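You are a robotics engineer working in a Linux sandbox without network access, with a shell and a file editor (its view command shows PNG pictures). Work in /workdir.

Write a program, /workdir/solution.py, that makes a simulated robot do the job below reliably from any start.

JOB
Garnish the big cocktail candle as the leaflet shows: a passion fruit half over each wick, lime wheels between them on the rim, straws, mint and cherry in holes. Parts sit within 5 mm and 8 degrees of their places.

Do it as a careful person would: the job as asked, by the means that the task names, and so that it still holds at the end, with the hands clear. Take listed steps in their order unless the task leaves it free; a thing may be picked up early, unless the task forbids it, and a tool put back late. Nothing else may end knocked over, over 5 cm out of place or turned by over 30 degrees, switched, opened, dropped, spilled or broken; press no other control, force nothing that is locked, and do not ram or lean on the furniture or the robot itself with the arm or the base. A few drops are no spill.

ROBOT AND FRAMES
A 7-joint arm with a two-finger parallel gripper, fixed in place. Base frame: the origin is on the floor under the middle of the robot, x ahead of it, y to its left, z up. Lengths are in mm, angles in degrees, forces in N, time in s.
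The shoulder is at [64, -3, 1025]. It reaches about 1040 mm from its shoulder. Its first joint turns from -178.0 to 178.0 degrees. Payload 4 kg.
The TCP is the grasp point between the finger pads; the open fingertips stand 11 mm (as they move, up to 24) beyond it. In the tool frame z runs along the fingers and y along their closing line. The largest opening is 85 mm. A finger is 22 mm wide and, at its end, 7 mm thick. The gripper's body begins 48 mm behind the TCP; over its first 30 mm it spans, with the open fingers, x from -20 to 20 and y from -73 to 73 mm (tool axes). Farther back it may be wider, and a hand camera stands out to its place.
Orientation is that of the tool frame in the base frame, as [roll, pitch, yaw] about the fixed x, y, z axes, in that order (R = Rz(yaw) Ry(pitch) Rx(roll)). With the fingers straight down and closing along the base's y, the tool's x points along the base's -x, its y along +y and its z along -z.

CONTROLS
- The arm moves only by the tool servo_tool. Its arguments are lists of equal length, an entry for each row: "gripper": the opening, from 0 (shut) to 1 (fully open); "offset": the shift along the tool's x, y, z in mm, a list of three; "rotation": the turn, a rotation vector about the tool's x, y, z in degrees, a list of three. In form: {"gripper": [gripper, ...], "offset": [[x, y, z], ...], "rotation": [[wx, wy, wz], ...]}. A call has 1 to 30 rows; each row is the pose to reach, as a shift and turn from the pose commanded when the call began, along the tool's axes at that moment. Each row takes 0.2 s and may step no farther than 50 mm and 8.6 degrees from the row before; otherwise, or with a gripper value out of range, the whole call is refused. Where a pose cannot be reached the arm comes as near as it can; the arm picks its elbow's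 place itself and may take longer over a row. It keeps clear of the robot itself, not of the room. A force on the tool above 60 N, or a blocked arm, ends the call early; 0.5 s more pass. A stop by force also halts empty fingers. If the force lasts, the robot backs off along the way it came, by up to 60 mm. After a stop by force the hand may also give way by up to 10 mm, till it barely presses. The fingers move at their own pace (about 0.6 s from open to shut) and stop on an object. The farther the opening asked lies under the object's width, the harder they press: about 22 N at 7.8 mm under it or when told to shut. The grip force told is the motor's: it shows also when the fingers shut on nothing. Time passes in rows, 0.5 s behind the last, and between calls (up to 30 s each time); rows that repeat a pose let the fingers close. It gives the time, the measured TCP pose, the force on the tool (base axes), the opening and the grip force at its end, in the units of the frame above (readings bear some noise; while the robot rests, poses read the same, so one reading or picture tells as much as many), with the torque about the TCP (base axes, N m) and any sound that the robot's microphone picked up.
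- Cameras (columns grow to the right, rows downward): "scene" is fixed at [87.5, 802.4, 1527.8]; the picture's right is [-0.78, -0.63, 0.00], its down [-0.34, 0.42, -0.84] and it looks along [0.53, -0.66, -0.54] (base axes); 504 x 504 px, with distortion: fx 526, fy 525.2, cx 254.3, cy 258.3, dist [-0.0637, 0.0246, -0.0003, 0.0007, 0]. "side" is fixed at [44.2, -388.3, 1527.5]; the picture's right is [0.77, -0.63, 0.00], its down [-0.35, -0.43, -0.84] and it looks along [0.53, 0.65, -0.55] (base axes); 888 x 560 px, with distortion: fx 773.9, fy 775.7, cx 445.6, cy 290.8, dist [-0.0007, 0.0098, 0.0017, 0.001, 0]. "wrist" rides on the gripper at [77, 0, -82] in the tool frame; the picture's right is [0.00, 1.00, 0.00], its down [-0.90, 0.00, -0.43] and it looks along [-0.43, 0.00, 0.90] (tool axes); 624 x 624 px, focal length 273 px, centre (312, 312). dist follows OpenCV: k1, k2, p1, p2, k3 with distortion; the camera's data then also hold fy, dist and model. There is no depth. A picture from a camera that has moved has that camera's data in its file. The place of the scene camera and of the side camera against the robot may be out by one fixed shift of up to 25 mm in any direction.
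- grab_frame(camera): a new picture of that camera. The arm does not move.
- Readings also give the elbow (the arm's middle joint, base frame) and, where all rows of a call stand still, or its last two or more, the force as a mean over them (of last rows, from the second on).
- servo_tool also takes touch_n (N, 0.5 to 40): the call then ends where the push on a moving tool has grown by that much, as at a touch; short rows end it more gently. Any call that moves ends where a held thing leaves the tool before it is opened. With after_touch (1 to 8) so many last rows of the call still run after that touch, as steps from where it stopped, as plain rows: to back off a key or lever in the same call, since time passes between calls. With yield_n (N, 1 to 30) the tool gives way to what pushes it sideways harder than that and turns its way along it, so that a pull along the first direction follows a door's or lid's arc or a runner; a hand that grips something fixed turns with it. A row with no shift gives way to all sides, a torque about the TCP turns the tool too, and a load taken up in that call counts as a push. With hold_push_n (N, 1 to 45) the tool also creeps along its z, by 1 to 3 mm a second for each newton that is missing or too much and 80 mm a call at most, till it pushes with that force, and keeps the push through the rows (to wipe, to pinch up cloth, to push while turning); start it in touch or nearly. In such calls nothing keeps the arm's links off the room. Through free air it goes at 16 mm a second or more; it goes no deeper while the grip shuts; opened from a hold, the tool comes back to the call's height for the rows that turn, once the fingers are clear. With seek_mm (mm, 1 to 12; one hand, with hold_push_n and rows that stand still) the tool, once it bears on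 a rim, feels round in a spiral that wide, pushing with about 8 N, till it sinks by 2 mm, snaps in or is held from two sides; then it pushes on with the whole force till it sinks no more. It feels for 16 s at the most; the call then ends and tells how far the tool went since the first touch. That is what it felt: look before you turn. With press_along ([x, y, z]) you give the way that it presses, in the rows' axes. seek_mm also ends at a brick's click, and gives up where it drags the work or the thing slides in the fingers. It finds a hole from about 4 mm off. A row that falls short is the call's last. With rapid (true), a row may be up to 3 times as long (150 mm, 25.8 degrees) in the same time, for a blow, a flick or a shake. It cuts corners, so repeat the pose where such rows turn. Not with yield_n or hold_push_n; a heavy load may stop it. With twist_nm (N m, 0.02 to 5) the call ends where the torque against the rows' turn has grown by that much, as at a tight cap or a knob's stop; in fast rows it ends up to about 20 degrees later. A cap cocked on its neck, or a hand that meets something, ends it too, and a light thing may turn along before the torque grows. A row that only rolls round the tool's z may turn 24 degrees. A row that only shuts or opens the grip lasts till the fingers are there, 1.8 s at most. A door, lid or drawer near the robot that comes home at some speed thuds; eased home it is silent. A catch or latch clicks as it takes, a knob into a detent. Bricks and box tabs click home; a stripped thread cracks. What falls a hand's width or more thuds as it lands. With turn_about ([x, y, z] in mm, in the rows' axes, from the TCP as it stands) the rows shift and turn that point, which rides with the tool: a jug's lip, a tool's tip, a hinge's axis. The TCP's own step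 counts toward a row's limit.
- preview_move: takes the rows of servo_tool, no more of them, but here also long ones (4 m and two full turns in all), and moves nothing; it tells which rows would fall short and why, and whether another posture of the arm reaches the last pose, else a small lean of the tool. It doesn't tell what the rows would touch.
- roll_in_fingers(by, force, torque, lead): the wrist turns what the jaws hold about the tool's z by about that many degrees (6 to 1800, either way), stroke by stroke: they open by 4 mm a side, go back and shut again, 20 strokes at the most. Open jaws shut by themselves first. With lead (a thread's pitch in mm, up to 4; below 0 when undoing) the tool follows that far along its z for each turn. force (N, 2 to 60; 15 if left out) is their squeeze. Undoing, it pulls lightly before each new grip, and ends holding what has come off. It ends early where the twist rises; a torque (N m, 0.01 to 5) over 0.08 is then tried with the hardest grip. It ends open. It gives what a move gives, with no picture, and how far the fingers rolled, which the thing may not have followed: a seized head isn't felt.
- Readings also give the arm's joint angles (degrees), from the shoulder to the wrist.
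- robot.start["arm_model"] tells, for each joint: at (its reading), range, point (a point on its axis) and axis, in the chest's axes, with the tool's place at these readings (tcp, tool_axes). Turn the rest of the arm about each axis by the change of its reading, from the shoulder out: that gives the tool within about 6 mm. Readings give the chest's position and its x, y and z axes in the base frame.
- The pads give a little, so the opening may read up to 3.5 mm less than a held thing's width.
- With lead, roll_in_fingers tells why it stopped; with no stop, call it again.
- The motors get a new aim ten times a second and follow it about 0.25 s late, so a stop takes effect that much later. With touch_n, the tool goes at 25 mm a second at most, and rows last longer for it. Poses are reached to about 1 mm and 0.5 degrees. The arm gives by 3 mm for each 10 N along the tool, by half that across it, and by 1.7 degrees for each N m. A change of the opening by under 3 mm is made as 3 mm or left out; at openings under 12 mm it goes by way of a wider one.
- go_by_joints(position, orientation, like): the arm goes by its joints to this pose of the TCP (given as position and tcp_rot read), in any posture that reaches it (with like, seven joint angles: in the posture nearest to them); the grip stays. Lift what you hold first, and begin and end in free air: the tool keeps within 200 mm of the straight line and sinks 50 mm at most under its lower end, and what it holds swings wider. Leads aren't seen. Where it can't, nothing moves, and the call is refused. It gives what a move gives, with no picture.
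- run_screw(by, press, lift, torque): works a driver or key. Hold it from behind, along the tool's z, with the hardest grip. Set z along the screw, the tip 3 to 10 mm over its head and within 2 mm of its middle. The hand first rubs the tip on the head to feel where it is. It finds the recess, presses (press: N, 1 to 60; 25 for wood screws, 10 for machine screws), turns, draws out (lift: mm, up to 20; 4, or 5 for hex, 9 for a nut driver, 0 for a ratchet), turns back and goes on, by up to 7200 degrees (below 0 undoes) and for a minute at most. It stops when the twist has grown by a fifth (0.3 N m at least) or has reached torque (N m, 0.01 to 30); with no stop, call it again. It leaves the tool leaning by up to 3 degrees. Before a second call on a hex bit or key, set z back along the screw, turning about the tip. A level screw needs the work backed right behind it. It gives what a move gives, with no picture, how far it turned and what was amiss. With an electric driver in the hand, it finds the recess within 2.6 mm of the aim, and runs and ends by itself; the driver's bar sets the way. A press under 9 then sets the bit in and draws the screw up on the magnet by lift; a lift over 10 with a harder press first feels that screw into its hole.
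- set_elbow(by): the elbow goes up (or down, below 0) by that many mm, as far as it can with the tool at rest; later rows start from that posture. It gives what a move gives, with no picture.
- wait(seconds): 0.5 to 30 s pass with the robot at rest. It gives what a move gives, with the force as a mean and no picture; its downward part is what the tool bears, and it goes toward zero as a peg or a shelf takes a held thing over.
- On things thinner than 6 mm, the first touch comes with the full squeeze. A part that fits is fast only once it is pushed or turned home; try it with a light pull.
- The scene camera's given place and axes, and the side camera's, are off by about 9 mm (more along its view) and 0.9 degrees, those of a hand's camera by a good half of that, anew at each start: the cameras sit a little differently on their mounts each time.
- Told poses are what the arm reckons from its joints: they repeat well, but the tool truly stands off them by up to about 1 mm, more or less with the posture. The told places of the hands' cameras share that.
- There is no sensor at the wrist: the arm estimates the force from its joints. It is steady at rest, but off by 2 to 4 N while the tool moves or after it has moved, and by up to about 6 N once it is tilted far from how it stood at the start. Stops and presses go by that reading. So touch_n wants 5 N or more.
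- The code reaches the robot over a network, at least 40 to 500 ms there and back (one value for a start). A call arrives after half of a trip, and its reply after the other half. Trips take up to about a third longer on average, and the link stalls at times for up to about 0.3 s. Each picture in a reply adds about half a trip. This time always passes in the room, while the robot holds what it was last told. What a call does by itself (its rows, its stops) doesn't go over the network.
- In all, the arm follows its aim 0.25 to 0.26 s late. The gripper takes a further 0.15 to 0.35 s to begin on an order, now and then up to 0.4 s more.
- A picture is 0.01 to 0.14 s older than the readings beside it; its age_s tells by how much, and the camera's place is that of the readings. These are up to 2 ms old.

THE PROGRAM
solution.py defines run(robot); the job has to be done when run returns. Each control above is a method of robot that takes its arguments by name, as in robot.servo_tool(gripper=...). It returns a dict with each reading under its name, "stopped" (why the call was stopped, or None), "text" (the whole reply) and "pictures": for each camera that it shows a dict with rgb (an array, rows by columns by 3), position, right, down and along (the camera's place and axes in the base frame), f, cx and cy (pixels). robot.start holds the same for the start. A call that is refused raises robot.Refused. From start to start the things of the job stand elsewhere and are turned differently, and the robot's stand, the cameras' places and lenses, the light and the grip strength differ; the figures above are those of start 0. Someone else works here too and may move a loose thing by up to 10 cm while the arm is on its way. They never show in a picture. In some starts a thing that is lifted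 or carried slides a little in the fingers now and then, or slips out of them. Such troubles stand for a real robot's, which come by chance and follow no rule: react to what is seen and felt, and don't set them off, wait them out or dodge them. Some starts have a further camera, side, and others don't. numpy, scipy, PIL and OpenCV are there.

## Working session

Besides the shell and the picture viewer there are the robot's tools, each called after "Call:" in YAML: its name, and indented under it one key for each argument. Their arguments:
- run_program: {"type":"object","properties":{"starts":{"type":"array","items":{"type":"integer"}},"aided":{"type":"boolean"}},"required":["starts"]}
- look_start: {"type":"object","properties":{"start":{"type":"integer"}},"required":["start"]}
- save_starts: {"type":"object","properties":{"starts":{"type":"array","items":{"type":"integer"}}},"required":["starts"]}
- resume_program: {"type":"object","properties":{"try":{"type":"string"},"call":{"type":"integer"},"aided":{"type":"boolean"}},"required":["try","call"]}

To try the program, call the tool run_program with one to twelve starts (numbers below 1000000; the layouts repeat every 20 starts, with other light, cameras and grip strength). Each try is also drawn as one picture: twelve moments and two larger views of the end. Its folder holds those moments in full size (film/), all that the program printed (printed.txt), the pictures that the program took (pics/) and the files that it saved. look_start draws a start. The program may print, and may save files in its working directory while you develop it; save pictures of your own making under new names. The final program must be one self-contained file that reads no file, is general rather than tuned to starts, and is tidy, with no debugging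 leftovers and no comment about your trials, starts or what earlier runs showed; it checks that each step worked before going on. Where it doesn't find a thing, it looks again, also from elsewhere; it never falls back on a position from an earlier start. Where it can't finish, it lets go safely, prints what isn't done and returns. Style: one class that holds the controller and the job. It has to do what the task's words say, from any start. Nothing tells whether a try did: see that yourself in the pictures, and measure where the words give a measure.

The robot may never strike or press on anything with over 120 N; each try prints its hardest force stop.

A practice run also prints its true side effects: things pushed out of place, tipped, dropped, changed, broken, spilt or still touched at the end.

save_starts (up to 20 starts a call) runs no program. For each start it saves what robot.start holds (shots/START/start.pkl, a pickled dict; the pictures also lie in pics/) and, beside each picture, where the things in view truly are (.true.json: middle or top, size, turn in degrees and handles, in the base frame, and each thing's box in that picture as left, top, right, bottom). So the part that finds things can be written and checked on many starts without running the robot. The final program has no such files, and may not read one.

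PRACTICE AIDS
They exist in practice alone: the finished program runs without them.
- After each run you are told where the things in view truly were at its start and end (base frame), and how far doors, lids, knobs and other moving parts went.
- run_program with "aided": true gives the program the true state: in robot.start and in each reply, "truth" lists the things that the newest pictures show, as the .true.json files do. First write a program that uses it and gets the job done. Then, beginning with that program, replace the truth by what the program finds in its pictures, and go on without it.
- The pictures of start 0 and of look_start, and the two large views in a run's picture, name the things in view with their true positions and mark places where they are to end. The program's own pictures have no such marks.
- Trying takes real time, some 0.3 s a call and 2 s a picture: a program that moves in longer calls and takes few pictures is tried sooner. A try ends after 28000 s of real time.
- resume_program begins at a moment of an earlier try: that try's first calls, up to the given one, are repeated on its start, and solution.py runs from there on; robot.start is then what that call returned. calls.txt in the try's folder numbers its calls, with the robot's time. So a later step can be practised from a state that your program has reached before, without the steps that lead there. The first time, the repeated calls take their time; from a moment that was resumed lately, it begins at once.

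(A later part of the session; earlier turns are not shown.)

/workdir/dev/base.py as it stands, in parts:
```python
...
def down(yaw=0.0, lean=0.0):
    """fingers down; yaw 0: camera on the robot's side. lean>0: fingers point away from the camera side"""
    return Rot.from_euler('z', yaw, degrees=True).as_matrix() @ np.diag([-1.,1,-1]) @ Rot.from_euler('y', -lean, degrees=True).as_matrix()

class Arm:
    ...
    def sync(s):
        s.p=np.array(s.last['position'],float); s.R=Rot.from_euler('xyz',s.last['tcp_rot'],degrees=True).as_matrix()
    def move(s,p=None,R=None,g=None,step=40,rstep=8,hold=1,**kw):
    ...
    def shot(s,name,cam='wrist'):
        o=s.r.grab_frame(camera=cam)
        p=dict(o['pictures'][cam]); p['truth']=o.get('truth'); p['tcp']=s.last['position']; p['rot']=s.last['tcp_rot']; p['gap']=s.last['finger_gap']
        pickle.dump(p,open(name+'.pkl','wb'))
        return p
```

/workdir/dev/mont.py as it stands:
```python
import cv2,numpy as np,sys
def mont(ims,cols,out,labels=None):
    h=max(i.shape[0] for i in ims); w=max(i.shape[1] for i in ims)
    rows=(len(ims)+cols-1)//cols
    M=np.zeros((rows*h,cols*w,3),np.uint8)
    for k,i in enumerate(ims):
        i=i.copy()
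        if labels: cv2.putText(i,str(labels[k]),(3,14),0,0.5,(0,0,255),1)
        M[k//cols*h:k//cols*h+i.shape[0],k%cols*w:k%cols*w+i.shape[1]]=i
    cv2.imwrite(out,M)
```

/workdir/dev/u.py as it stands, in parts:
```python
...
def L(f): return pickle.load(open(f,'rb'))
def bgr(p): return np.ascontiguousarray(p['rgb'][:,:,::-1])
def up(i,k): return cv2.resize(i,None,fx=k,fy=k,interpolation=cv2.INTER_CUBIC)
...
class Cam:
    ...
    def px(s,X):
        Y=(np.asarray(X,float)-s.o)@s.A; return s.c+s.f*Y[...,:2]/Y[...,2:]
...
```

View /workdir/dev/a.png

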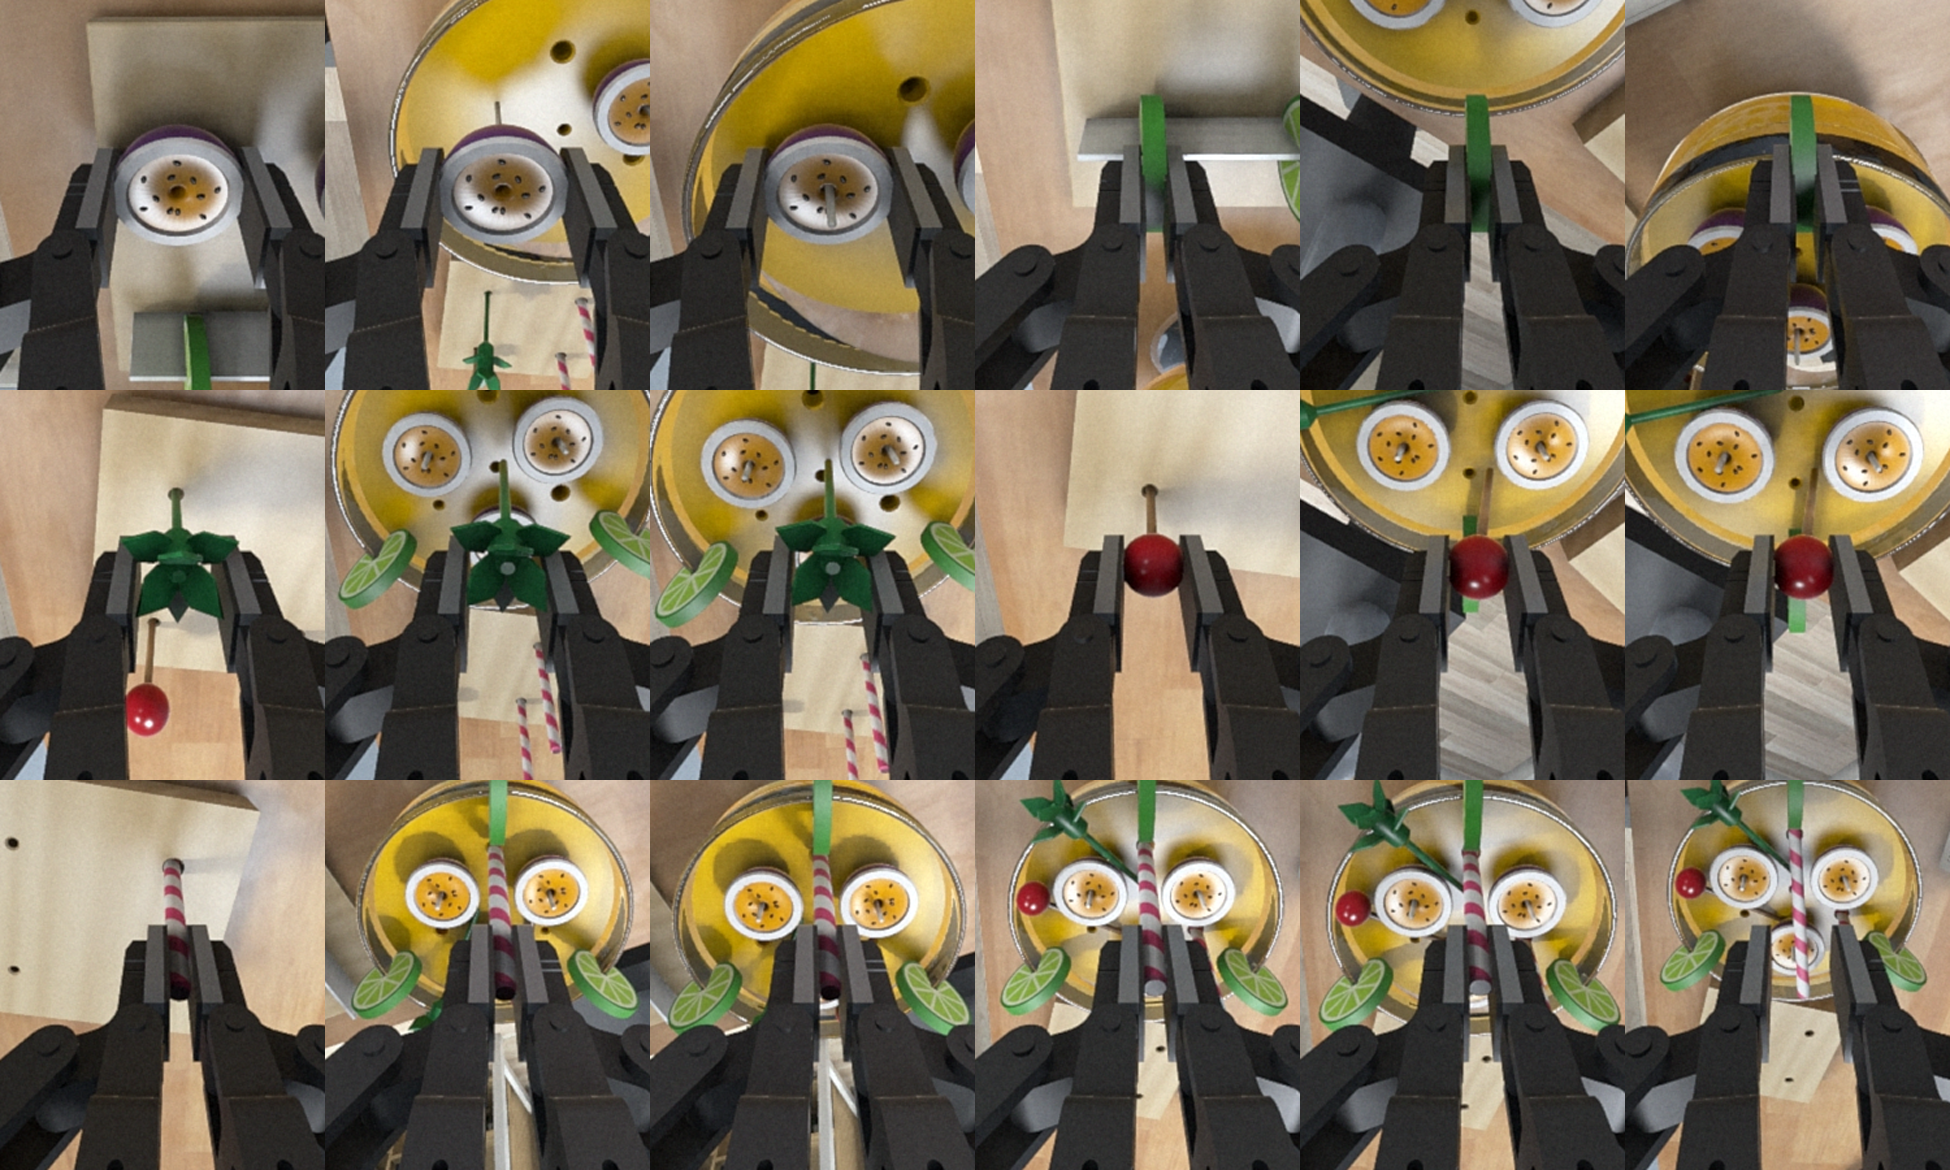

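```bash
cd /workdir; grep -v '^STOP' runs/004_start2/printed.txt | cut -c1-100 | sed -n 43,48p; python3 -c "
import sys; sys.path.insert(0,'dev')
from u import *
d='runs/004_start2/'
for n in 'mi_0 mi_1 mi_2 mi_3 mi_4 ch_0 ch_1 ch_2 ch_3 s0_0 s0_1 s0_3 s1_0 s1_1 s1_3'.split():
    p=L(d+n+'.pkl'); print(n,p['tcp'],p['gap'],[(t['name'][:4],t['centre'],t['yaw'],t['tilt'],t['foot_top_z']) for t in p['truth'] if t['name'][:4] in ('pick',{'m':'mint','c':'cher','s':'stri'}[n[0]])])
"
```

```text
down [442.6, -85.3, 994.7] [0.2, -0.8, -0.3] 44.7 0.1 190.3 
grip [442.7, -85.6, 995.2] [-0.5, -2.0, 0.0] 26.7 40.4 192.5 
lift [442.2, -85.0, 1034.9] [0.2, -0.9, -0.2] 23.7 39.2 194.3 
hover [480.4, 105.5, 1078.8] [0.7, -0.2, -1.1] 23.7 39.6 200.5 
in [480.5, 105.3, 1067.0] [-1.2, -1.1, 1.1] 23.7 39.6 202.5 stopped in row 6: the force on the tool 
open [480.5, 105.3, 1067.1] [-1.2, -0.9, 0.3] 45.3 0.1 204.9 
mi_0 [442.8, -85.4, 1040.2] 44.7 [('mint', [443.0, -84.0, 955.0], -98.0, 3, [905.0, 1004.0]), ('pick', [479.0, -128.0, 915.0], -98.0, 0, [900.0, 930.0])]
mi_1 [442.7, -85.6, 995.2] 26.7 [('mint', [444.0, -82.0, 955.0], -90.0, 5, [905.0, 1005.0]), ('pick', [479.0, -128.0, 915.0], -98.0, 0, [900.0, 930.0])]
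mi_2 [442.1, -84.8, 1129.5] 23.7 [('mint', [444.0, -77.0, 1089.0], -93.0, 3, [1039.0, 1139.0]), ('pick', [478.0, -123.0, 915.0], -99.0, 0, [900.0, 930.0])]
mi_3 [480.4, 105.5, 1078.8] 23.7 [('mint', [482.0, 114.0, 1038.0], -93.0, 3, [988.0, 1088.0]), ('pick', [478.0, -123.0, 915.0], -99.0, 0, [900.0, 930.0])]
mi_4 [480.5, 105.3, 1067.0] 23.7 [('mint', [482.0, 114.0, 1026.0], -93.0, 3, [977.0, 1076.0]), ('pick', [478.0, -123.0, 915.0], -99.0, 0, [900.0, 930.0])]
ch_0 [431.6, -163.9, 1034.5] 35.1 [('cher', [430.0, -158.0, 946.0], -100.0, 6, [905.0, 987.0]), ('pick', [478.0, -123.0, 915.0], -99.0, 0, [900.0, 930.0])]
ch_1 [431.5, -163.9, 990.3] 20.4 [('cher', [432.0, -158.0, 946.0], -100.0, 4, [905.0, 986.0]), ('pick', [478.0, -123.0, 915.0], -99.0, 0, [900.0, 930.0])]
ch_2 [431.8, -163.5, 1129.8] 20.4 [('cher', [433.0, -158.0, 1085.0], -100.0, 4, [1045.0, 1126.0]), ('pick', [478.0, -123.0, 915.0], -99.0, 0, [900.0, 930.0])]
ch_3 [448.4, 82.5, 1072.7] 20.1 [('cher', [455.0, 83.0, 1029.0], -154.0, 8, [988.0, 1071.0]), ('pick', [478.0, -123.0, 915.0], -99.0, 0, [900.0, 930.0])]
s0_0 [523.5, -93.1, 1060.4] 25.2 [('stri', [524.0, -91.0, 961.0], -99.0, 0, [906.0, 1016.0]), ('stri', [511.0, -169.0, 961.0], -99.0, 0, [906.0, 1016.0]), ('pick', [478.0, -123.0, 915.0], -99.0, 0, [900.0, 930.0])]
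s0_1 [523.0, -93.1, 1015.1] 8.1 [('stri', [523.0, -91.0, 961.0], -100.0, 0, [906.0, 1016.0]), ('stri', [511.0, -169.0, 961.0], -99.0, 0, [906.0, 1016.0]), ('pick', [478.0, -123.0, 915.0], -99.0, 0, [900.0, 930.0])]
s0_3 [517.3, 90.6, 1097.9] 8.1 [('stri', [520.0, 90.0, 1044.0], 146.0, 0, [989.0, 1099.0]), ('stri', [511.0, -169.0, 961.0], -99.0, 0, [906.0, 1016.0]), ('pick', [478.0, -123.0, 915.0], -99.0, 0, [900.0, 930.0])]
s1_0 [512.4, -173.9, 1059.4] 25.5 [('stri', [518.0, 91.0, 1005.0], 140.0, 0, [950.0, 1060.0]), ('stri', [511.0, -169.0, 961.0], -99.0, 0, [906.0, 1016.0]), ('pick', [478.0, -123.0, 915.0], -99.0, 0, [900.0, 930.0])]
s1_1 [511.7, -173.9, 1015.0] 8.1 [('stri', [518.0, 91.0, 1005.0], 140.0, 0, [950.0, 1060.0]), ('stri', [512.0, -169.0, 961.0], -99.0, 0, [906.0, 1016.0]), ('pick', [478.0, -123.0, 915.0], -99.0, 0, [900.0, 930.0])]
s1_3 [476.0, 146.6, 1098.2] 7.5 [('stri', [518.0, 91.0, 1005.0], 140.0, 0, [950.0, 1060.0]), ('stri', [476.0, 151.0, 1044.0], -97.0, 0, [989.0, 1099.0]), ('pick', [478.0, -123.0, 915.0], -99.0, 0, [900.0, 930.0])]
```

```bash
cd /workdir; cat dev/base.py > solution.py; cat >> solution.py <<'E'
CAM=np.array([77,0,-82.]); AL=np.array([-0.43,0,0.903])
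def view(target,yaw,lean,dist,ahead=0):
    R=down(yaw,lean)
    d=Rot.from_euler('y',ahead,degrees=True).apply(AL)
    return np.array(target)-R@(CAM+d*dist),R
def run(robot):
    a=Arm(robot)
    a.last=robot.go_by_joints(position=[400,0,1230],orientation=Rot.from_matrix(down(270)).as_euler('xyz',degrees=True).tolist(),like=[0,10,0,70,0,100,90]); a.sync()
    m=np.array([442.5,-84.6,988]); k=0
    for yaw,lean,dist,ah in [(330,35,150,0),(300,0,125,5),(270,0,125,5),(270,-10,115,15),(240,10,140,0),(210,0,150,5),(180,10,150,0),(150,0,150,5),(120,20,150,0),(90,20,150,0),(60,20,140,0),(30,0,135,0),(30,25,135,0),(20,50,130,5),(5,55,120,12)]:
        p,R=view(m,yaw,lean,dist,ah)
        a.move([a.p[0],a.p[1],max(a.p[2],1130)]); a.move([p[0],p[1],1130],R)
        o=a.move(p,R,hold=2,step=20); print(k,p.round(),o['joint angles']); a.shot('m%02d'%k); k+=1
E
```

```text
(no output)
```

Call:
run_program:
  starts: [2]
  aided: true

```text
start 2: the program ran to its end; ended at 86 s after 61 calls; force stops 0; side effects: none; picture: runs/005_start2/film.png
truly, at the start (base frame, mm): big cocktail candle middle [481.0, 107.0, 956.0], turned -54.0 degrees; passion fruit half middle [414.0, 375.0, 919.0], turned -90.0 degrees; passion fruit half middle [480.0, 375.0, 919.0], turned -90.0 degrees; passion fruit half middle [546.0, 375.0, 919.0], turned -90.0 degrees; lime wheel middle [422.0, 285.0, 937.0], turned -90.0 degrees; lime wheel middle [480.0, 285.0, 937.0], turned -90.0 degrees; lime wheel middle [538.0, 285.0, 937.0], turned -90.0 degrees; striped wax straw middle [524.0, -93.0, 961.0], turned -98.0 degrees; striped wax straw middle [513.0, -173.0, 961.0], turned -98.0 degrees; cherry pick middle [432.0, -163.0, 946.0], turned -98.0 degrees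; mint sprig middle [443.0, -84.0, 955.0], turned -98.0 degrees; pick board middle [479.0, -128.0, 915.0], turned -98.0 degrees
truly, at the end (base frame, mm): big cocktail candle middle [481.0, 107.0, 956.0], turned -54.0 degrees; passion fruit half middle [414.0, 375.0, 919.0], turned -90.0 degrees; passion fruit half middle [480.0, 375.0, 919.0], turned -90.0 degrees; passion fruit half middle [546.0, 375.0, 919.0], turned -90.0 degrees; lime wheel middle [422.0, 285.0, 937.0], turned -90.0 degrees; lime wheel middle [480.0, 285.0, 937.0], turned -90.0 degrees; lime wheel middle [538.0, 285.0, 937.0], turned -90.0 degrees; striped wax straw middle [524.0, -93.0, 961.0], turned -98.0 degrees; striped wax straw middle [513.0, -173.0, 961.0], turned -98.0 degrees; cherry pick middle [432.0, -163.0, 946.0], turned -98.0 degrees; mint sprig middle [443.0, -84.0, 955.0], turned -98.0 degrees; pick board middle [479.0, -128.0, 915.0], turned -98.0 degrees; waxy teaspoon middle [721.0, -125.0, 907.0], turned -1.0 degrees; steel pouring jug middle [809.0, 34.0, 978.0], turned 38.0 degrees; fruit board middle [480.0, 330.0, 917.0], turned -90.0 degrees
0 [ 425.  -74. 1039.] [0.9, -9.0, -1.9, 127.1, 31.4, 35.6, 125.7]
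1 [ 459. -113. 1023.] [-6.6, 15.7, 12.6, 92.6, -3.6, 71.9, 139.9]
2 [ 442. -118. 1023.] [-5.7, 13.9, 14.8, 95.1, -3.6, 71.2, 111.3]
3 [ 442. -145. 1009.] [-14.4, 19.0, 18.3, 92.1, -14.8, 75.6, 126.6]
4 [ 438.  -92. 1035.] [8.4, 14.8, 19.3, 93.0, 4.9, 76.4, 69.3]
5 [ 421.  -97. 1047.] [4.0, 9.7, 22.8, 96.4, -3.8, 74.7, 49.8]
6 [ 439.  -85. 1043.] [8.0, 19.5, 27.1, 85.9, -5.6, 86.0, 19.4]
7 [ 421.  -72. 1047.] [13.2, 9.0, 29.1, 97.6, -4.4, 74.4, -13.3]
8 [ 446.  -90. 1043.] [1.0, 26.1, 37.2, 81.3, -23.5, 96.2, -22.6]
9 [ 442.  -91. 1043.] [3.6, 21.0, 44.0, 90.1, -29.5, 89.0, -45.5]
10 [ 443.  -84. 1035.] [11.3, 13.7, 49.4, 100.9, -31.1, 75.6, -72.8]
11 [ 459.  -75. 1028.] [28.1, 18.7, 52.7, 94.3, -15.1, 74.5, -122.5]
12 [ 443.  -84. 1032.] [23.4, 3.0, 56.1, 113.2, -29.7, 56.6, -102.9]
13 [ 433.  -88. 1038.] [48.2, -26.5, 74.8, 134.3, -32.4, 22.9, -100.3]
14 [ 442.  -85. 1048.] [43.7, -27.0, 59.0, 143.1, -36.8, 0.2, -114.6]
```

```bash
cd /workdir; python3 -c "
import sys; sys.path.insert(0,'dev')
from u import *
d='runs/005_start2/'; m,H=L('runs/003_start2/cal.pk'); ims=[]
for f in sorted(glob.glob(d+'m*.pkl')):
    p=L(f); u=Cam(p,m).px([442.5,-84.6,982]).astype(int); ims.append(up(bgr(p)[u[1]-60:u[1]+60,u[0]-60:u[0]+60],3))
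mont(ims,5,'dev/a.png',range(15))
"
```

```text
(no output)
```

View /workdir/dev/a.png

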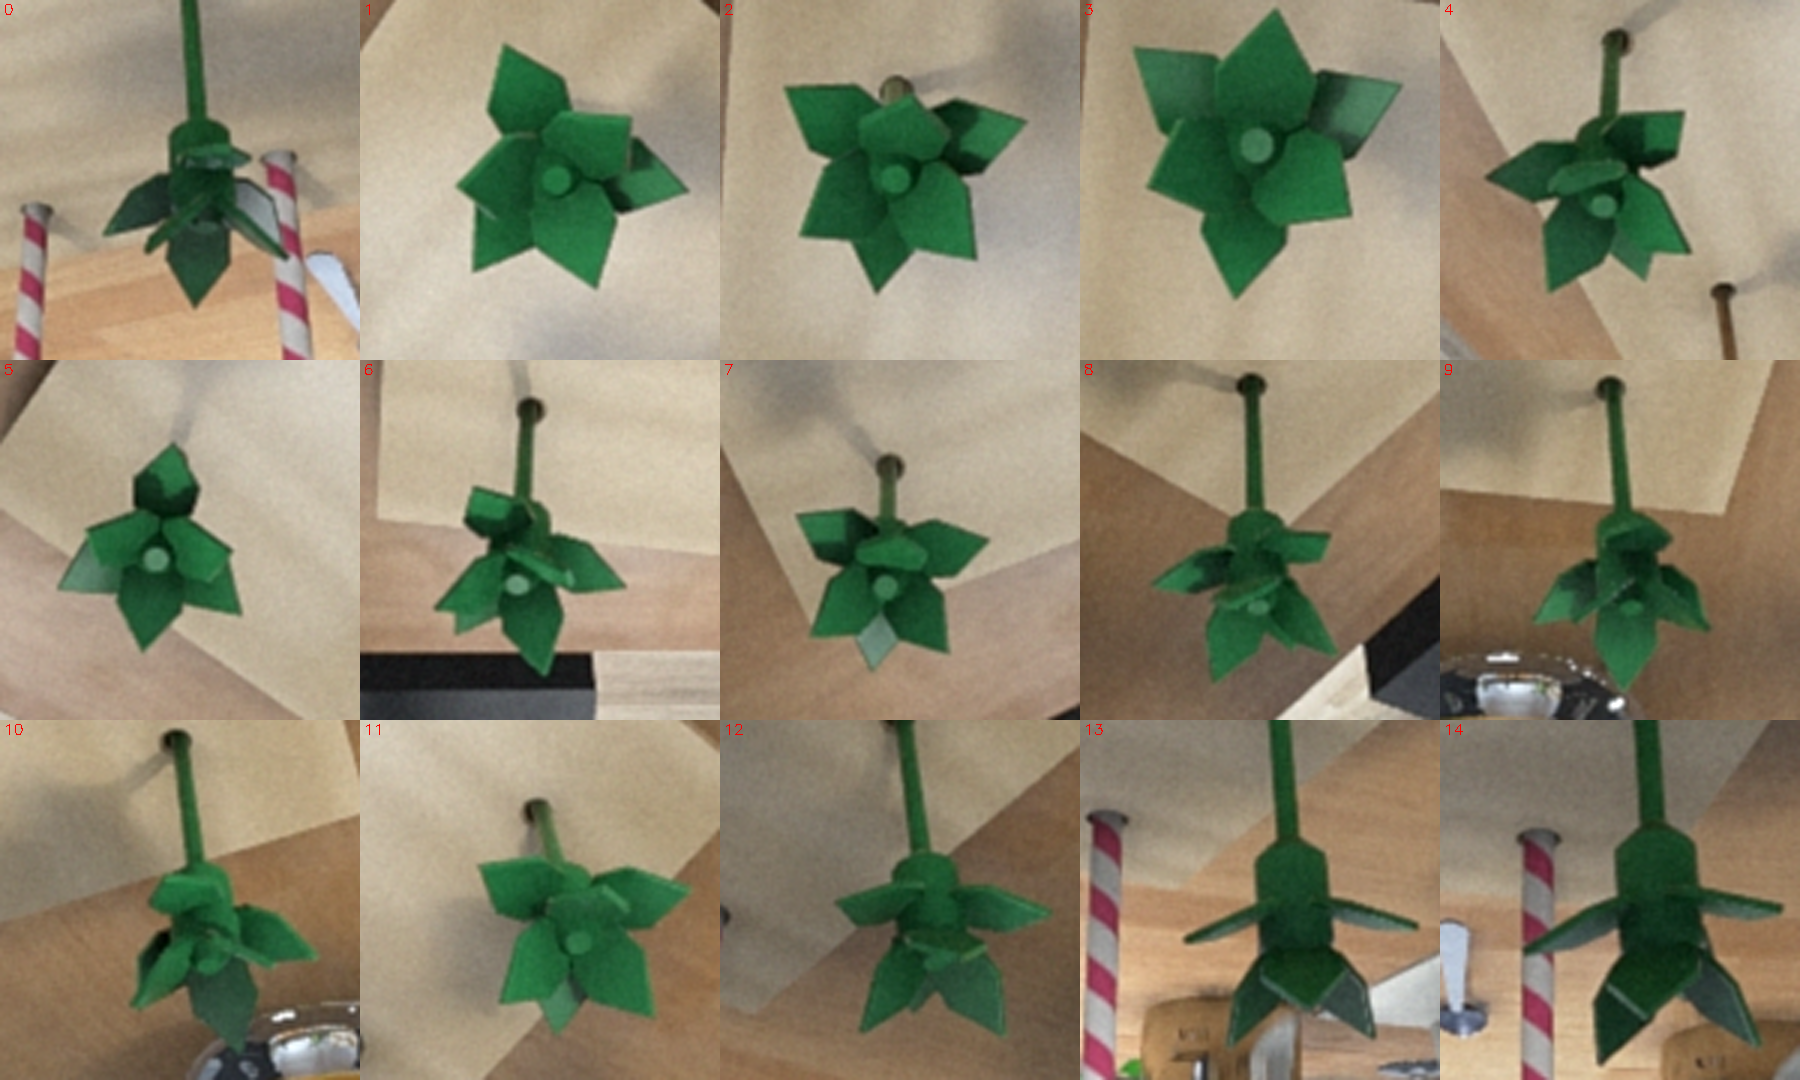

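```bash
cd /workdir/dev; cat > mint.py <<'E'
from u import *
from scipy.optimize import minimize
d='../runs/005_start2/'; m,H=L('../runs/003_start2/cal.pk')
V=[]
for f in sorted(glob.glob(d+'m*.pkl')):
    p=L(f); C=Cam(p,m); I=p['rgb'].astype(np.float32); I=cv2.GaussianBlur(I,(0,0),0.6)
    g=(I[...,1]-I[...,0])/(I[...,1]+I[...,0]+20)
    u=C.px([442.5,-84.6,970]).astype(int)-90
    V.append((C,u,np.clip((g[u[1]:u[1]+180,u[0]:u[0]+180]+0.0)/0.12,0,1)))
t=np.linspace(0,2*np.pi,16,endpoint=False); D=np.stack([np.cos(t),np.sin(t),0*t],1)
names='x y tx ty yaw rs zc1 zc2 rc zc3 rb zb lr0 lz0 lr1 lz1 lw lf ur0 uz0 ur1 uz1 uw uf uy'.split()
x0=np.array([442.5,-84.6,0,0,-98,1.5,59,62,5,85,2.5,92, 3,68,20,80,5,0.5, 3,82,15,98,5,0.5,60.])
def parts(x):
    q=dict(zip(names,x)); P=[]
    def cyl(r0,z0,r1,z1): return np.vstack([D*r0+[0,0,z0],D*r1+[0,0,z1]])
    P+= [cyl(q['rs'],25,q['rs'],q['zc1']),cyl(q['rs'],q['zc1'],q['rc'],q['zc2']),cyl(q['rc'],q['zc2'],q['rc'],q['zc3']),cyl(q['rc'],q['zc3'],q['rb'],q['zb'])]
    for s,o in (('l',0),('u',q['uy'])):
        a=np.array([q[s+'r0'],0,q[s+'z0']]); b=np.array([q[s+'r1'],0,q[s+'z1']]); w=np.array([0,q[s+'w'],0]); f=q[s+'f']
        n=np.cross((b-a)/np.linalg.norm(b-a),[0,1,0])*0.5
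        leaf=np.array([a+w*0.5,a-w*0.5,a+(b-a)*f+w,a+(b-a)*f-w,b]); leaf=np.vstack([leaf+n,leaf-n])
        for k in range(3): P.append(Rot.from_euler('z',o+120*k,degrees=True).apply(leaf))
    R=Rot.from_rotvec(np.radians([q['tx'],q['ty'],0]))*Rot.from_euler('z',q['yaw'],degrees=True)
    return [R.apply(p-[0,0,80])+[q['x'],q['y'],985.5] for p in P]
def render(P,C,u):
    im=np.zeros((720,720),np.uint8)
    for p in P: cv2.fillConvexPoly(im,cv2.convexHull(np.round(((C.px(p)-u+0.5)*4-0.5)*16).astype(np.int32)),255,8,4)
    return cv2.resize(im,(180,180),interpolation=cv2.INTER_AREA)/255.
def res(x):
    P=parts(x); return np.concatenate([cv2.GaussianBlur(render(P,C,u)-g,(0,0),1.0)[::2,::2].ravel() for C,u,g in V])
best=min((np.square(res(np.r_[x0[:4],y,x0[5:]])).sum(),y) for y in range(-150,-30,10)); x0[4]=best[1]; x=x0
for it in range(14):
    r=res(x); h=np.where(np.isin(names,['lf','uf']),0.04,0.4); h[4]=h[-1]=1.5
    J=np.stack([(res(x+np.eye(len(x))[k]*h[k])-res(x-np.eye(len(x))[k]*h[k]))/2 for k in range(len(x))],1)
    x=x-h*np.linalg.solve(J.T@J+0.1*np.eye(len(x)),J.T@r)
print(np.square(r).sum(),dict(zip(names,x.round(1).tolist())))
P=parts(x); mont([up((np.dstack([g,render(P,C,u),g])*255).astype(np.uint8),2) for C,u,g in V[::2]],4,'a.png')
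E
time python3 mint.py
```

```text
289.1038782633507 {'x': 441.3, 'y': -80.1, 'tx': -2.3, 'ty': -1.9, 'yaw': -97.6, 'rs': 1.5, 'zc1': 65.1, 'zc2': 68.9, 'rc': 5.4, 'zc3': 86.0, 'rb': 2.8, 'zb': 89.4, 'lr0': -3.2, 'lz0': 74.1, 'lr1': 18.8, 'lz1': 84.6, 'lw': 5.6, 'lf': 0.7, 'ur0': -2.3, 'uz0': 78.4, 'ur1': 13.1, 'uz1': 96.5, 'uw': 5.7, 'uf': 0.6, 'uy': 60.7}
real	0m6.802s
user	0m8.265s
sys	0m0.152s
```

View /workdir/dev/a.png

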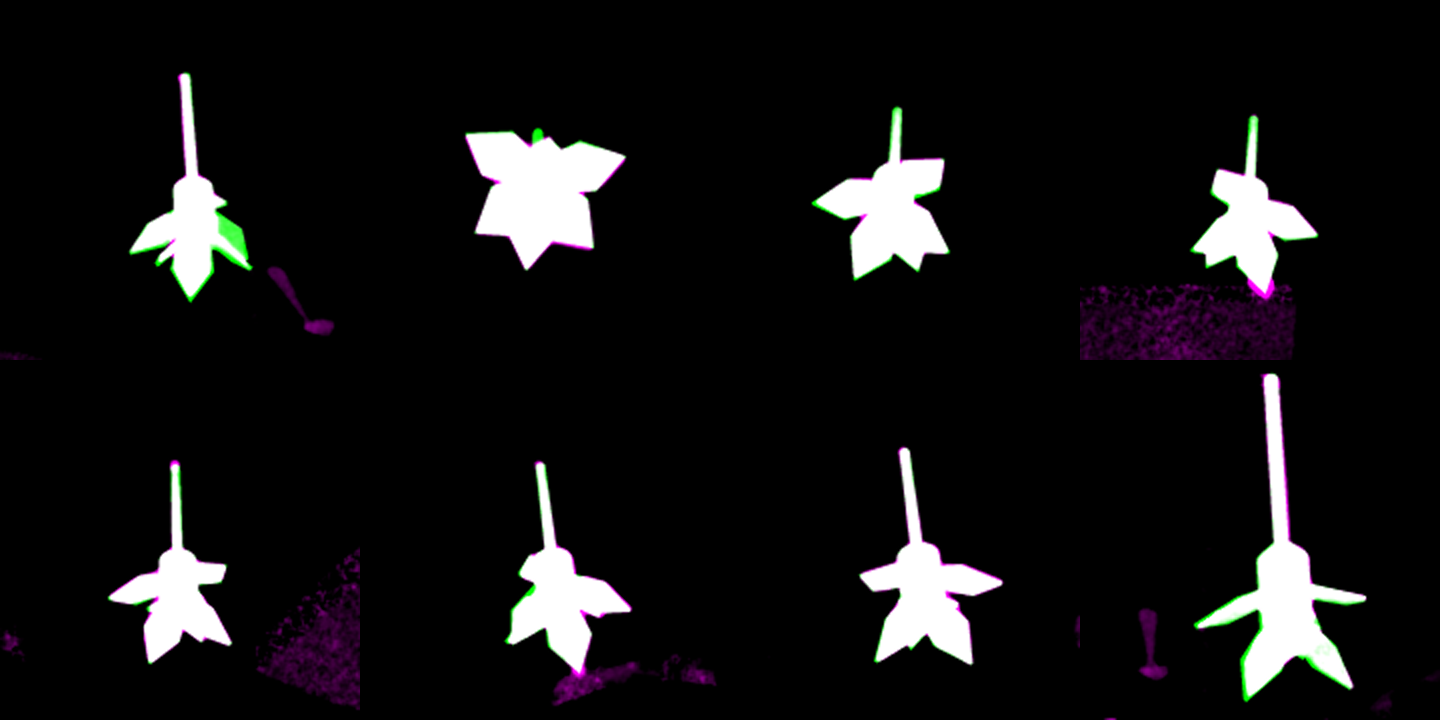

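```bash
cd /workdir; cat dev/base.py > solution.py; cat >> solution.py <<'E'
CAM=np.array([77,0,-82.]); AL=np.array([-0.43,0,0.903])
def view(target,yaw,lean,dist,ahead=0):
    R=down(yaw,lean)
    d=Rot.from_euler('y',ahead,degrees=True).apply(AL)
    return np.array(target)-R@(CAM+d*dist),R
def run(robot):
    a=Arm(robot)
    a.last=robot.go_by_joints(position=[430,0,1290],orientation=Rot.from_matrix(down(180,-10)).as_euler('xyz',degrees=True).tolist(),like=[0,10,0,70,0,100,0]); a.sync()
    a.move(hold=2); T=a.shot('o0')['truth']
    def get(n): return [np.array(t['centre']) for t in T if t['name'].startswith(n)]
    c=get('big')[0]; b=get('lime')[1]; m=get('mint')[0]; ch=get('cherry')[0]
    def go(p,R,name):
        o=a.move(p,R,hold=2); a.shot(name)
    w=np.array([c[0],c[1],978])
    for k,(yaw,lean,dist) in enumerate([(180,0,260),(90,0,170),(180,-10,170),(270,0,170),(270,-20,165)]):
        go(*view(w,yaw,lean,dist),'c%02d'%k)
    a.move([c[0],c[1],1130])
    a.move([b[0],b[1],1130],down(270))
    for k,(yaw,lean,dist) in enumerate([(270,0,260),(270,0,170)]):
        go(*view([b[0],b[1]+45,930],yaw,lean,dist),'b%02d'%k)
    a.move([b[0],b[1],1130],down(270))
    q=(m+ch)/2+[40,0,0]
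    a.move([q[0],q[1],1130],down(270))
    for k,(yaw,lean,dist) in enumerate([(270,0,230),(180,0,230)]):
        go(*view([q[0],q[1],950],yaw,lean,dist),'m%02d'%k)
E
```

```text
(no output)
```

Call:
run_program:
  starts: [6,11,1,25,47]
  aided: true

```text
start 6: the program ran to its end; ended at 42 s after 25 calls; force stops 0; side effects: none; picture: runs/006_start6/film.png
truly, at the start (base frame, mm): big cocktail candle middle [437.0, 8.0, 956.0], turned -83.0 degrees; passion fruit half middle [364.0, 275.0, 919.0], turned -90.0 degrees; passion fruit half middle [430.0, 275.0, 919.0], turned -90.0 degrees; passion fruit half middle [496.0, 275.0, 919.0], turned -90.0 degrees; lime wheel middle [372.0, 185.0, 937.0], turned -90.0 degrees; lime wheel middle [430.0, 185.0, 937.0], turned -90.0 degrees; lime wheel middle [488.0, 185.0, 937.0], turned -90.0 degrees; striped wax straw middle [494.0, -172.0, 961.0], turned -92.0 degrees; striped wax straw middle [491.0, -252.0, 961.0], turned -92.0 degrees; cherry pick middle [410.0, -251.0, 946.0], turned -92.0 degrees; mint sprig middle [412.0, -170.0, 955.0], turned -92.0 degrees; fruit board middle [430.0, 230.0, 917.0], turned -90.0 degrees; garnish leaflet middle [660.0, 215.0, 1033.0], turned -90.0 degrees; kitchen scale tare button middle [594.0, 475.0, 919.0], slid to -0.0 (shut 0.0, open 2.0)
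truly, at the end (base frame, mm): big cocktail candle middle [437.0, 8.0, 956.0], turned -83.0 degrees; passion fruit half middle [364.0, 275.0, 919.0], turned -90.0 degrees; passion fruit half middle [430.0, 275.0, 919.0], turned -90.0 degrees; passion fruit half middle [496.0, 275.0, 919.0], turned -90.0 degrees; lime wheel middle [372.0, 185.0, 937.0], turned -90.0 degrees; lime wheel middle [430.0, 185.0, 937.0], turned -90.0 degrees; lime wheel middle [488.0, 185.0, 937.0], turned -90.0 degrees; striped wax straw middle [494.0, -172.0, 961.0], turned -92.0 degrees; striped wax straw middle [491.0, -252.0, 961.0], turned -92.0 degrees; cherry pick middle [410.0, -251.0, 946.0], turned -92.0 degrees; mint sprig middle [412.0, -170.0, 955.0], turned -92.0 degrees; pick board middle [453.0, -211.0, 915.0], turned -92.0 degrees; waxy teaspoon middle [671.0, -225.0, 907.0], turned -1.0 degrees; steel pouring jug middle [759.0, -66.0, 978.0], turned 38.0 degrees; trivet middle [665.0, -545.0, 909.0], turned -90.0 degrees
truly, parts that move: kitchen scale tare button slides from 0 (shut) to 2 (open) mm: -0 at the start, -0 to -0 on the way, -0 at the end

start 11: the program ran to its end; ended at 42 s after 25 calls; force stops 0; side effects: none; picture: runs/006_start11/film.png
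truly, at the start (base frame, mm): big cocktail candle middle [475.0, 28.0, 956.0], turned -95.0 degrees; passion fruit half middle [414.0, 275.0, 919.0], turned -90.0 degrees; passion fruit half middle [480.0, 275.0, 919.0], turned -90.0 degrees; passion fruit half middle [546.0, 275.0, 919.0], turned -90.0 degrees; lime wheel middle [422.0, 185.0, 937.0], turned -90.0 degrees; lime wheel middle [480.0, 185.0, 937.0], turned -90.0 degrees; lime wheel middle [538.0, 185.0, 937.0], turned -90.0 degrees; striped wax straw middle [544.0, -200.0, 961.0], turned -103.0 degrees; striped wax straw middle [526.0, -278.0, 961.0], turned -103.0 degrees; cherry pick middle [446.0, -260.0, 946.0], turned -103.0 degrees; mint sprig middle [464.0, -182.0, 955.0], turned -103.0 degrees; fruit board middle [480.0, 230.0, 917.0], turned -90.0 degrees; pick board middle [496.0, -230.0, 915.0], turned -103.0 degrees; garnish leaflet middle [710.0, 215.0, 1033.0], turned -90.0 degrees
truly, at the end (base frame, mm): big cocktail candle middle [475.0, 28.0, 956.0], turned -95.0 degrees; passion fruit half middle [414.0, 275.0, 919.0], turned -90.0 degrees; passion fruit half middle [480.0, 275.0, 919.0], turned -90.0 degrees; passion fruit half middle [546.0, 275.0, 919.0], turned -90.0 degrees; lime wheel middle [422.0, 185.0, 937.0], turned -90.0 degrees; lime wheel middle [480.0, 185.0, 937.0], turned -90.0 degrees; lime wheel middle [538.0, 185.0, 937.0], turned -90.0 degrees; striped wax straw middle [544.0, -200.0, 961.0], turned -103.0 degrees; striped wax straw middle [526.0, -278.0, 961.0], turned -103.0 degrees; cherry pick middle [446.0, -260.0, 946.0], turned -103.0 degrees; mint sprig middle [464.0, -182.0, 955.0], turned -103.0 degrees; pick board middle [496.0, -230.0,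 915.0], turned -103.0 degrees; waxy teaspoon middle [721.0, -225.0, 907.0], turned -1.0 degrees; steel pouring jug middle [809.0, -66.0, 978.0], turned 38.0 degrees; trivet middle [715.0, -545.0, 909.0], turned -90.0 degrees
truly, parts that move: kitchen scale tare button slides from 0 (shut) to 2 (open) mm: -0 at the start, -0 to -0 on the way, -0 at the end

start 1: the program ran to its end; ended at 46 s after 25 calls; force stops 0; side effects: none; picture: runs/006_start1/film.png
truly, at the start (base frame, mm): big cocktail candle middle [622.0, -46.0, 956.0], turned -91.0 degrees; passion fruit half middle [554.0, 288.0, 919.0], turned -51.0 degrees; passion fruit half middle [632.0, 277.0, 919.0], turned -87.0 degrees; passion fruit half middle [702.0, 299.0, 919.0], turned 23.0 degrees; lime wheel middle [579.0, 184.0, 937.0], turned -87.0 degrees; lime wheel middle [636.0, 187.0, 937.0], turned -87.0 degrees; lime wheel middle [694.0, 190.0, 937.0], turned -87.0 degrees; striped wax straw middle [666.0, -206.0, 961.0], turned -100.0 degrees; striped wax straw middle [652.0, -285.0, 961.0], turned -100.0 degrees; cherry pick middle [572.0, -272.0, 946.0], turned -100.0 degrees; mint sprig middle [585.0, -193.0, 955.0], turned -100.0 degrees; pick board middle [620.0, -239.0, 915.0], turned -100.0 degrees
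truly, at the end (base frame, mm): big cocktail candle middle [622.0, -46.0, 956.0], turned -91.0 degrees; passion fruit half middle [554.0, 288.0, 919.0], turned -51.0 degrees; passion fruit half middle [632.0, 277.0, 919.0], turned -87.0 degrees; passion fruit half middle [702.0, 299.0, 919.0], turned 23.0 degrees; lime wheel middle [579.0, 184.0, 937.0], turned -87.0 degrees; lime wheel middle [636.0, 187.0, 937.0], turned -87.0 degrees; lime wheel middle [694.0, 190.0, 937.0], turned -87.0 degrees; striped wax straw middle [666.0, -206.0, 961.0], turned -100.0 degrees; striped wax straw middle [652.0, -285.0, 961.0], turned -100.0 degrees; cherry pick middle [572.0, -272.0, 946.0], turned -100.0 degrees; mint sprig middle [585.0, -193.0, 955.0], turned -100.0 degrees; pick board middle [620.0, -239.0, 915.0], turned -100.0 degrees; waxy teaspoon middle [871.0, -225.0, 907.0], turned -1.0 degrees; steel pouring jug middle [959.0, -66.0, 978.0], turned 38.0 degrees; trivet middle [865.0, -545.0, 909.0], turned -90.0 degrees
truly, parts that move: kitchen scale tare button slides from 0 (shut) to 2 (open) mm: -0 at the start, -0 to -0 on the way, -0 at the end

start 25: the program ran to its end; ended at 48 s after 25 calls; force stops 0; side effects: none; picture: runs/006_start25/film.png
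truly, at the start (base frame, mm): big cocktail candle middle [646.0, 28.0, 956.0], turned -91.0 degrees; passion fruit half middle [562.0, 340.0, 919.0], turned 8.0 degrees; passion fruit half middle [632.0, 329.0, 919.0], turned -90.0 degrees; passion fruit half middle [698.0, 329.0, 919.0], turned -90.0 degrees; lime wheel middle [574.0, 238.0, 937.0], turned -90.0 degrees; lime wheel middle [632.0, 239.0, 937.0], turned -90.0 degrees; lime wheel middle [690.0, 239.0, 937.0], turned -90.0 degrees; striped wax straw middle [668.0, -153.0, 961.0], turned -100.0 degrees; striped wax straw middle [654.0, -232.0, 961.0], turned -100.0 degrees; cherry pick middle [574.0, -219.0, 946.0], turned -100.0 degrees; mint sprig middle [588.0, -140.0, 955.0], turned -100.0 degrees; pick board middle [622.0, -185.0, 915.0], turned -100.0 degrees
truly, at the end (base frame, mm): big cocktail candle middle [646.0, 28.0, 956.0], turned -91.0 degrees; passion fruit half middle [562.0, 340.0, 919.0], turned 8.0 degrees; passion fruit half middle [632.0, 329.0, 919.0], turned -90.0 degrees; passion fruit half middle [698.0, 329.0, 919.0], turned -90.0 degrees; lime wheel middle [574.0, 238.0, 937.0], turned -90.0 degrees; lime wheel middle [632.0, 239.0, 937.0], turned -90.0 degrees; lime wheel middle [690.0, 239.0, 937.0], turned -90.0 degrees; striped wax straw middle [668.0, -153.0, 961.0], turned -100.0 degrees; striped wax straw middle [654.0, -232.0, 961.0], turned -100.0 degrees; cherry pick middle [574.0, -219.0, 946.0], turned -100.0 degrees; mint sprig middle [588.0, -140.0, 955.0], turned -100.0 degrees; pick board middle [622.0, -185.0, 915.0], turned -100.0 degrees; waxy teaspoon middle [871.0, -175.0, 907.0], turned -1.0 degrees; steel pouring jug middle [959.0, -16.0,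 978.0], turned 38.0 degrees; trivet middle [865.0, -495.0, 909.0], turned -90.0 degrees
truly, parts that move: kitchen scale tare button slides from 0 (shut) to 2 (open) mm: -0 at the start, -0 to -0 on the way, -0 at the end

start 47: the program ran to its end; ended at 43 s after 25 calls; force stops 0; side effects: none; picture: runs/006_start47/film.png
truly, at the start (base frame, mm): big cocktail candle middle [586.0, 34.0, 956.0], turned -80.0 degrees; passion fruit half middle [513.0, 317.0, 919.0], turned -92.0 degrees; passion fruit half middle [579.0, 315.0, 919.0], turned -92.0 degrees; passion fruit half middle [664.0, 324.0, 919.0], turned 161.0 degrees; lime wheel middle [518.0, 226.0, 937.0], turned -92.0 degrees; lime wheel middle [576.0, 225.0, 937.0], turned -92.0 degrees; lime wheel middle [634.0, 223.0, 937.0], turned -92.0 degrees; striped wax straw middle [641.0, -127.0, 961.0], turned -94.0 degrees; striped wax straw middle [635.0, -207.0, 961.0], turned -94.0 degrees; cherry pick middle [553.0, -202.0, 946.0], turned -94.0 degrees; mint sprig middle [559.0, -122.0, 955.0], turned -94.0 degrees; fruit board middle [578.0, 270.0, 917.0], turned -92.0 degrees
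truly, at the end (base frame, mm): big cocktail candle middle [586.0, 34.0, 956.0], turned -80.0 degrees; passion fruit half middle [513.0, 317.0, 919.0], turned -92.0 degrees; passion fruit half middle [579.0, 315.0, 919.0], turned -92.0 degrees; passion fruit half middle [664.0, 324.0, 919.0], turned 161.0 degrees; lime wheel middle [518.0, 226.0, 937.0], turned -92.0 degrees; lime wheel middle [576.0, 225.0, 937.0], turned -92.0 degrees; lime wheel middle [634.0, 223.0, 937.0], turned -92.0 degrees; striped wax straw middle [641.0, -127.0, 961.0], turned -94.0 degrees; striped wax straw middle [635.0, -207.0, 961.0], turned -94.0 degrees; cherry pick middle [553.0, -202.0, 946.0], turned -94.0 degrees; mint sprig middle [559.0, -122.0, 955.0], turned -94.0 degrees; pick board middle [598.0, -164.0, 915.0], turned -94.0 degrees; waxy teaspoon middle [821.0, -175.0, 907.0], turned -1.0 degrees; steel pouring jug middle [909.0, -16.0, 978.0], turned 38.0 degrees; trivet middle [815.0, -495.0, 909.0], turned -90.0 degrees
truly, parts that move: kitchen scale tare button slides from 0 (shut) to 2 (open) mm: -0 at the start, -0 to -0 on the way, -0 at the end
```

```bash
cd /workdir; ls runs; python3 -c "
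import sys; sys.path.insert(0,'dev')
from u import *
ims=[]
for n in ('o0','c02','b01','m00'):
  for d in sorted(glob.glob('runs/*'))[-5:]:
    try: ims.append(cv2.resize(bgr(L(d+'/'+n+'.pkl'))[:500],None,fx=0.6,fy=0.6,interpolation=cv2.INTER_AREA))
    except Exception as e: print(e); ims.append(np.zeros((5,5,3),np.uint8))
mont(ims,5,'dev/a.png')
"
```

```text
002_start0
003_start2
004_start2
005_start2
006_start1
006_start11
006_start25
006_start47
006_start6
```

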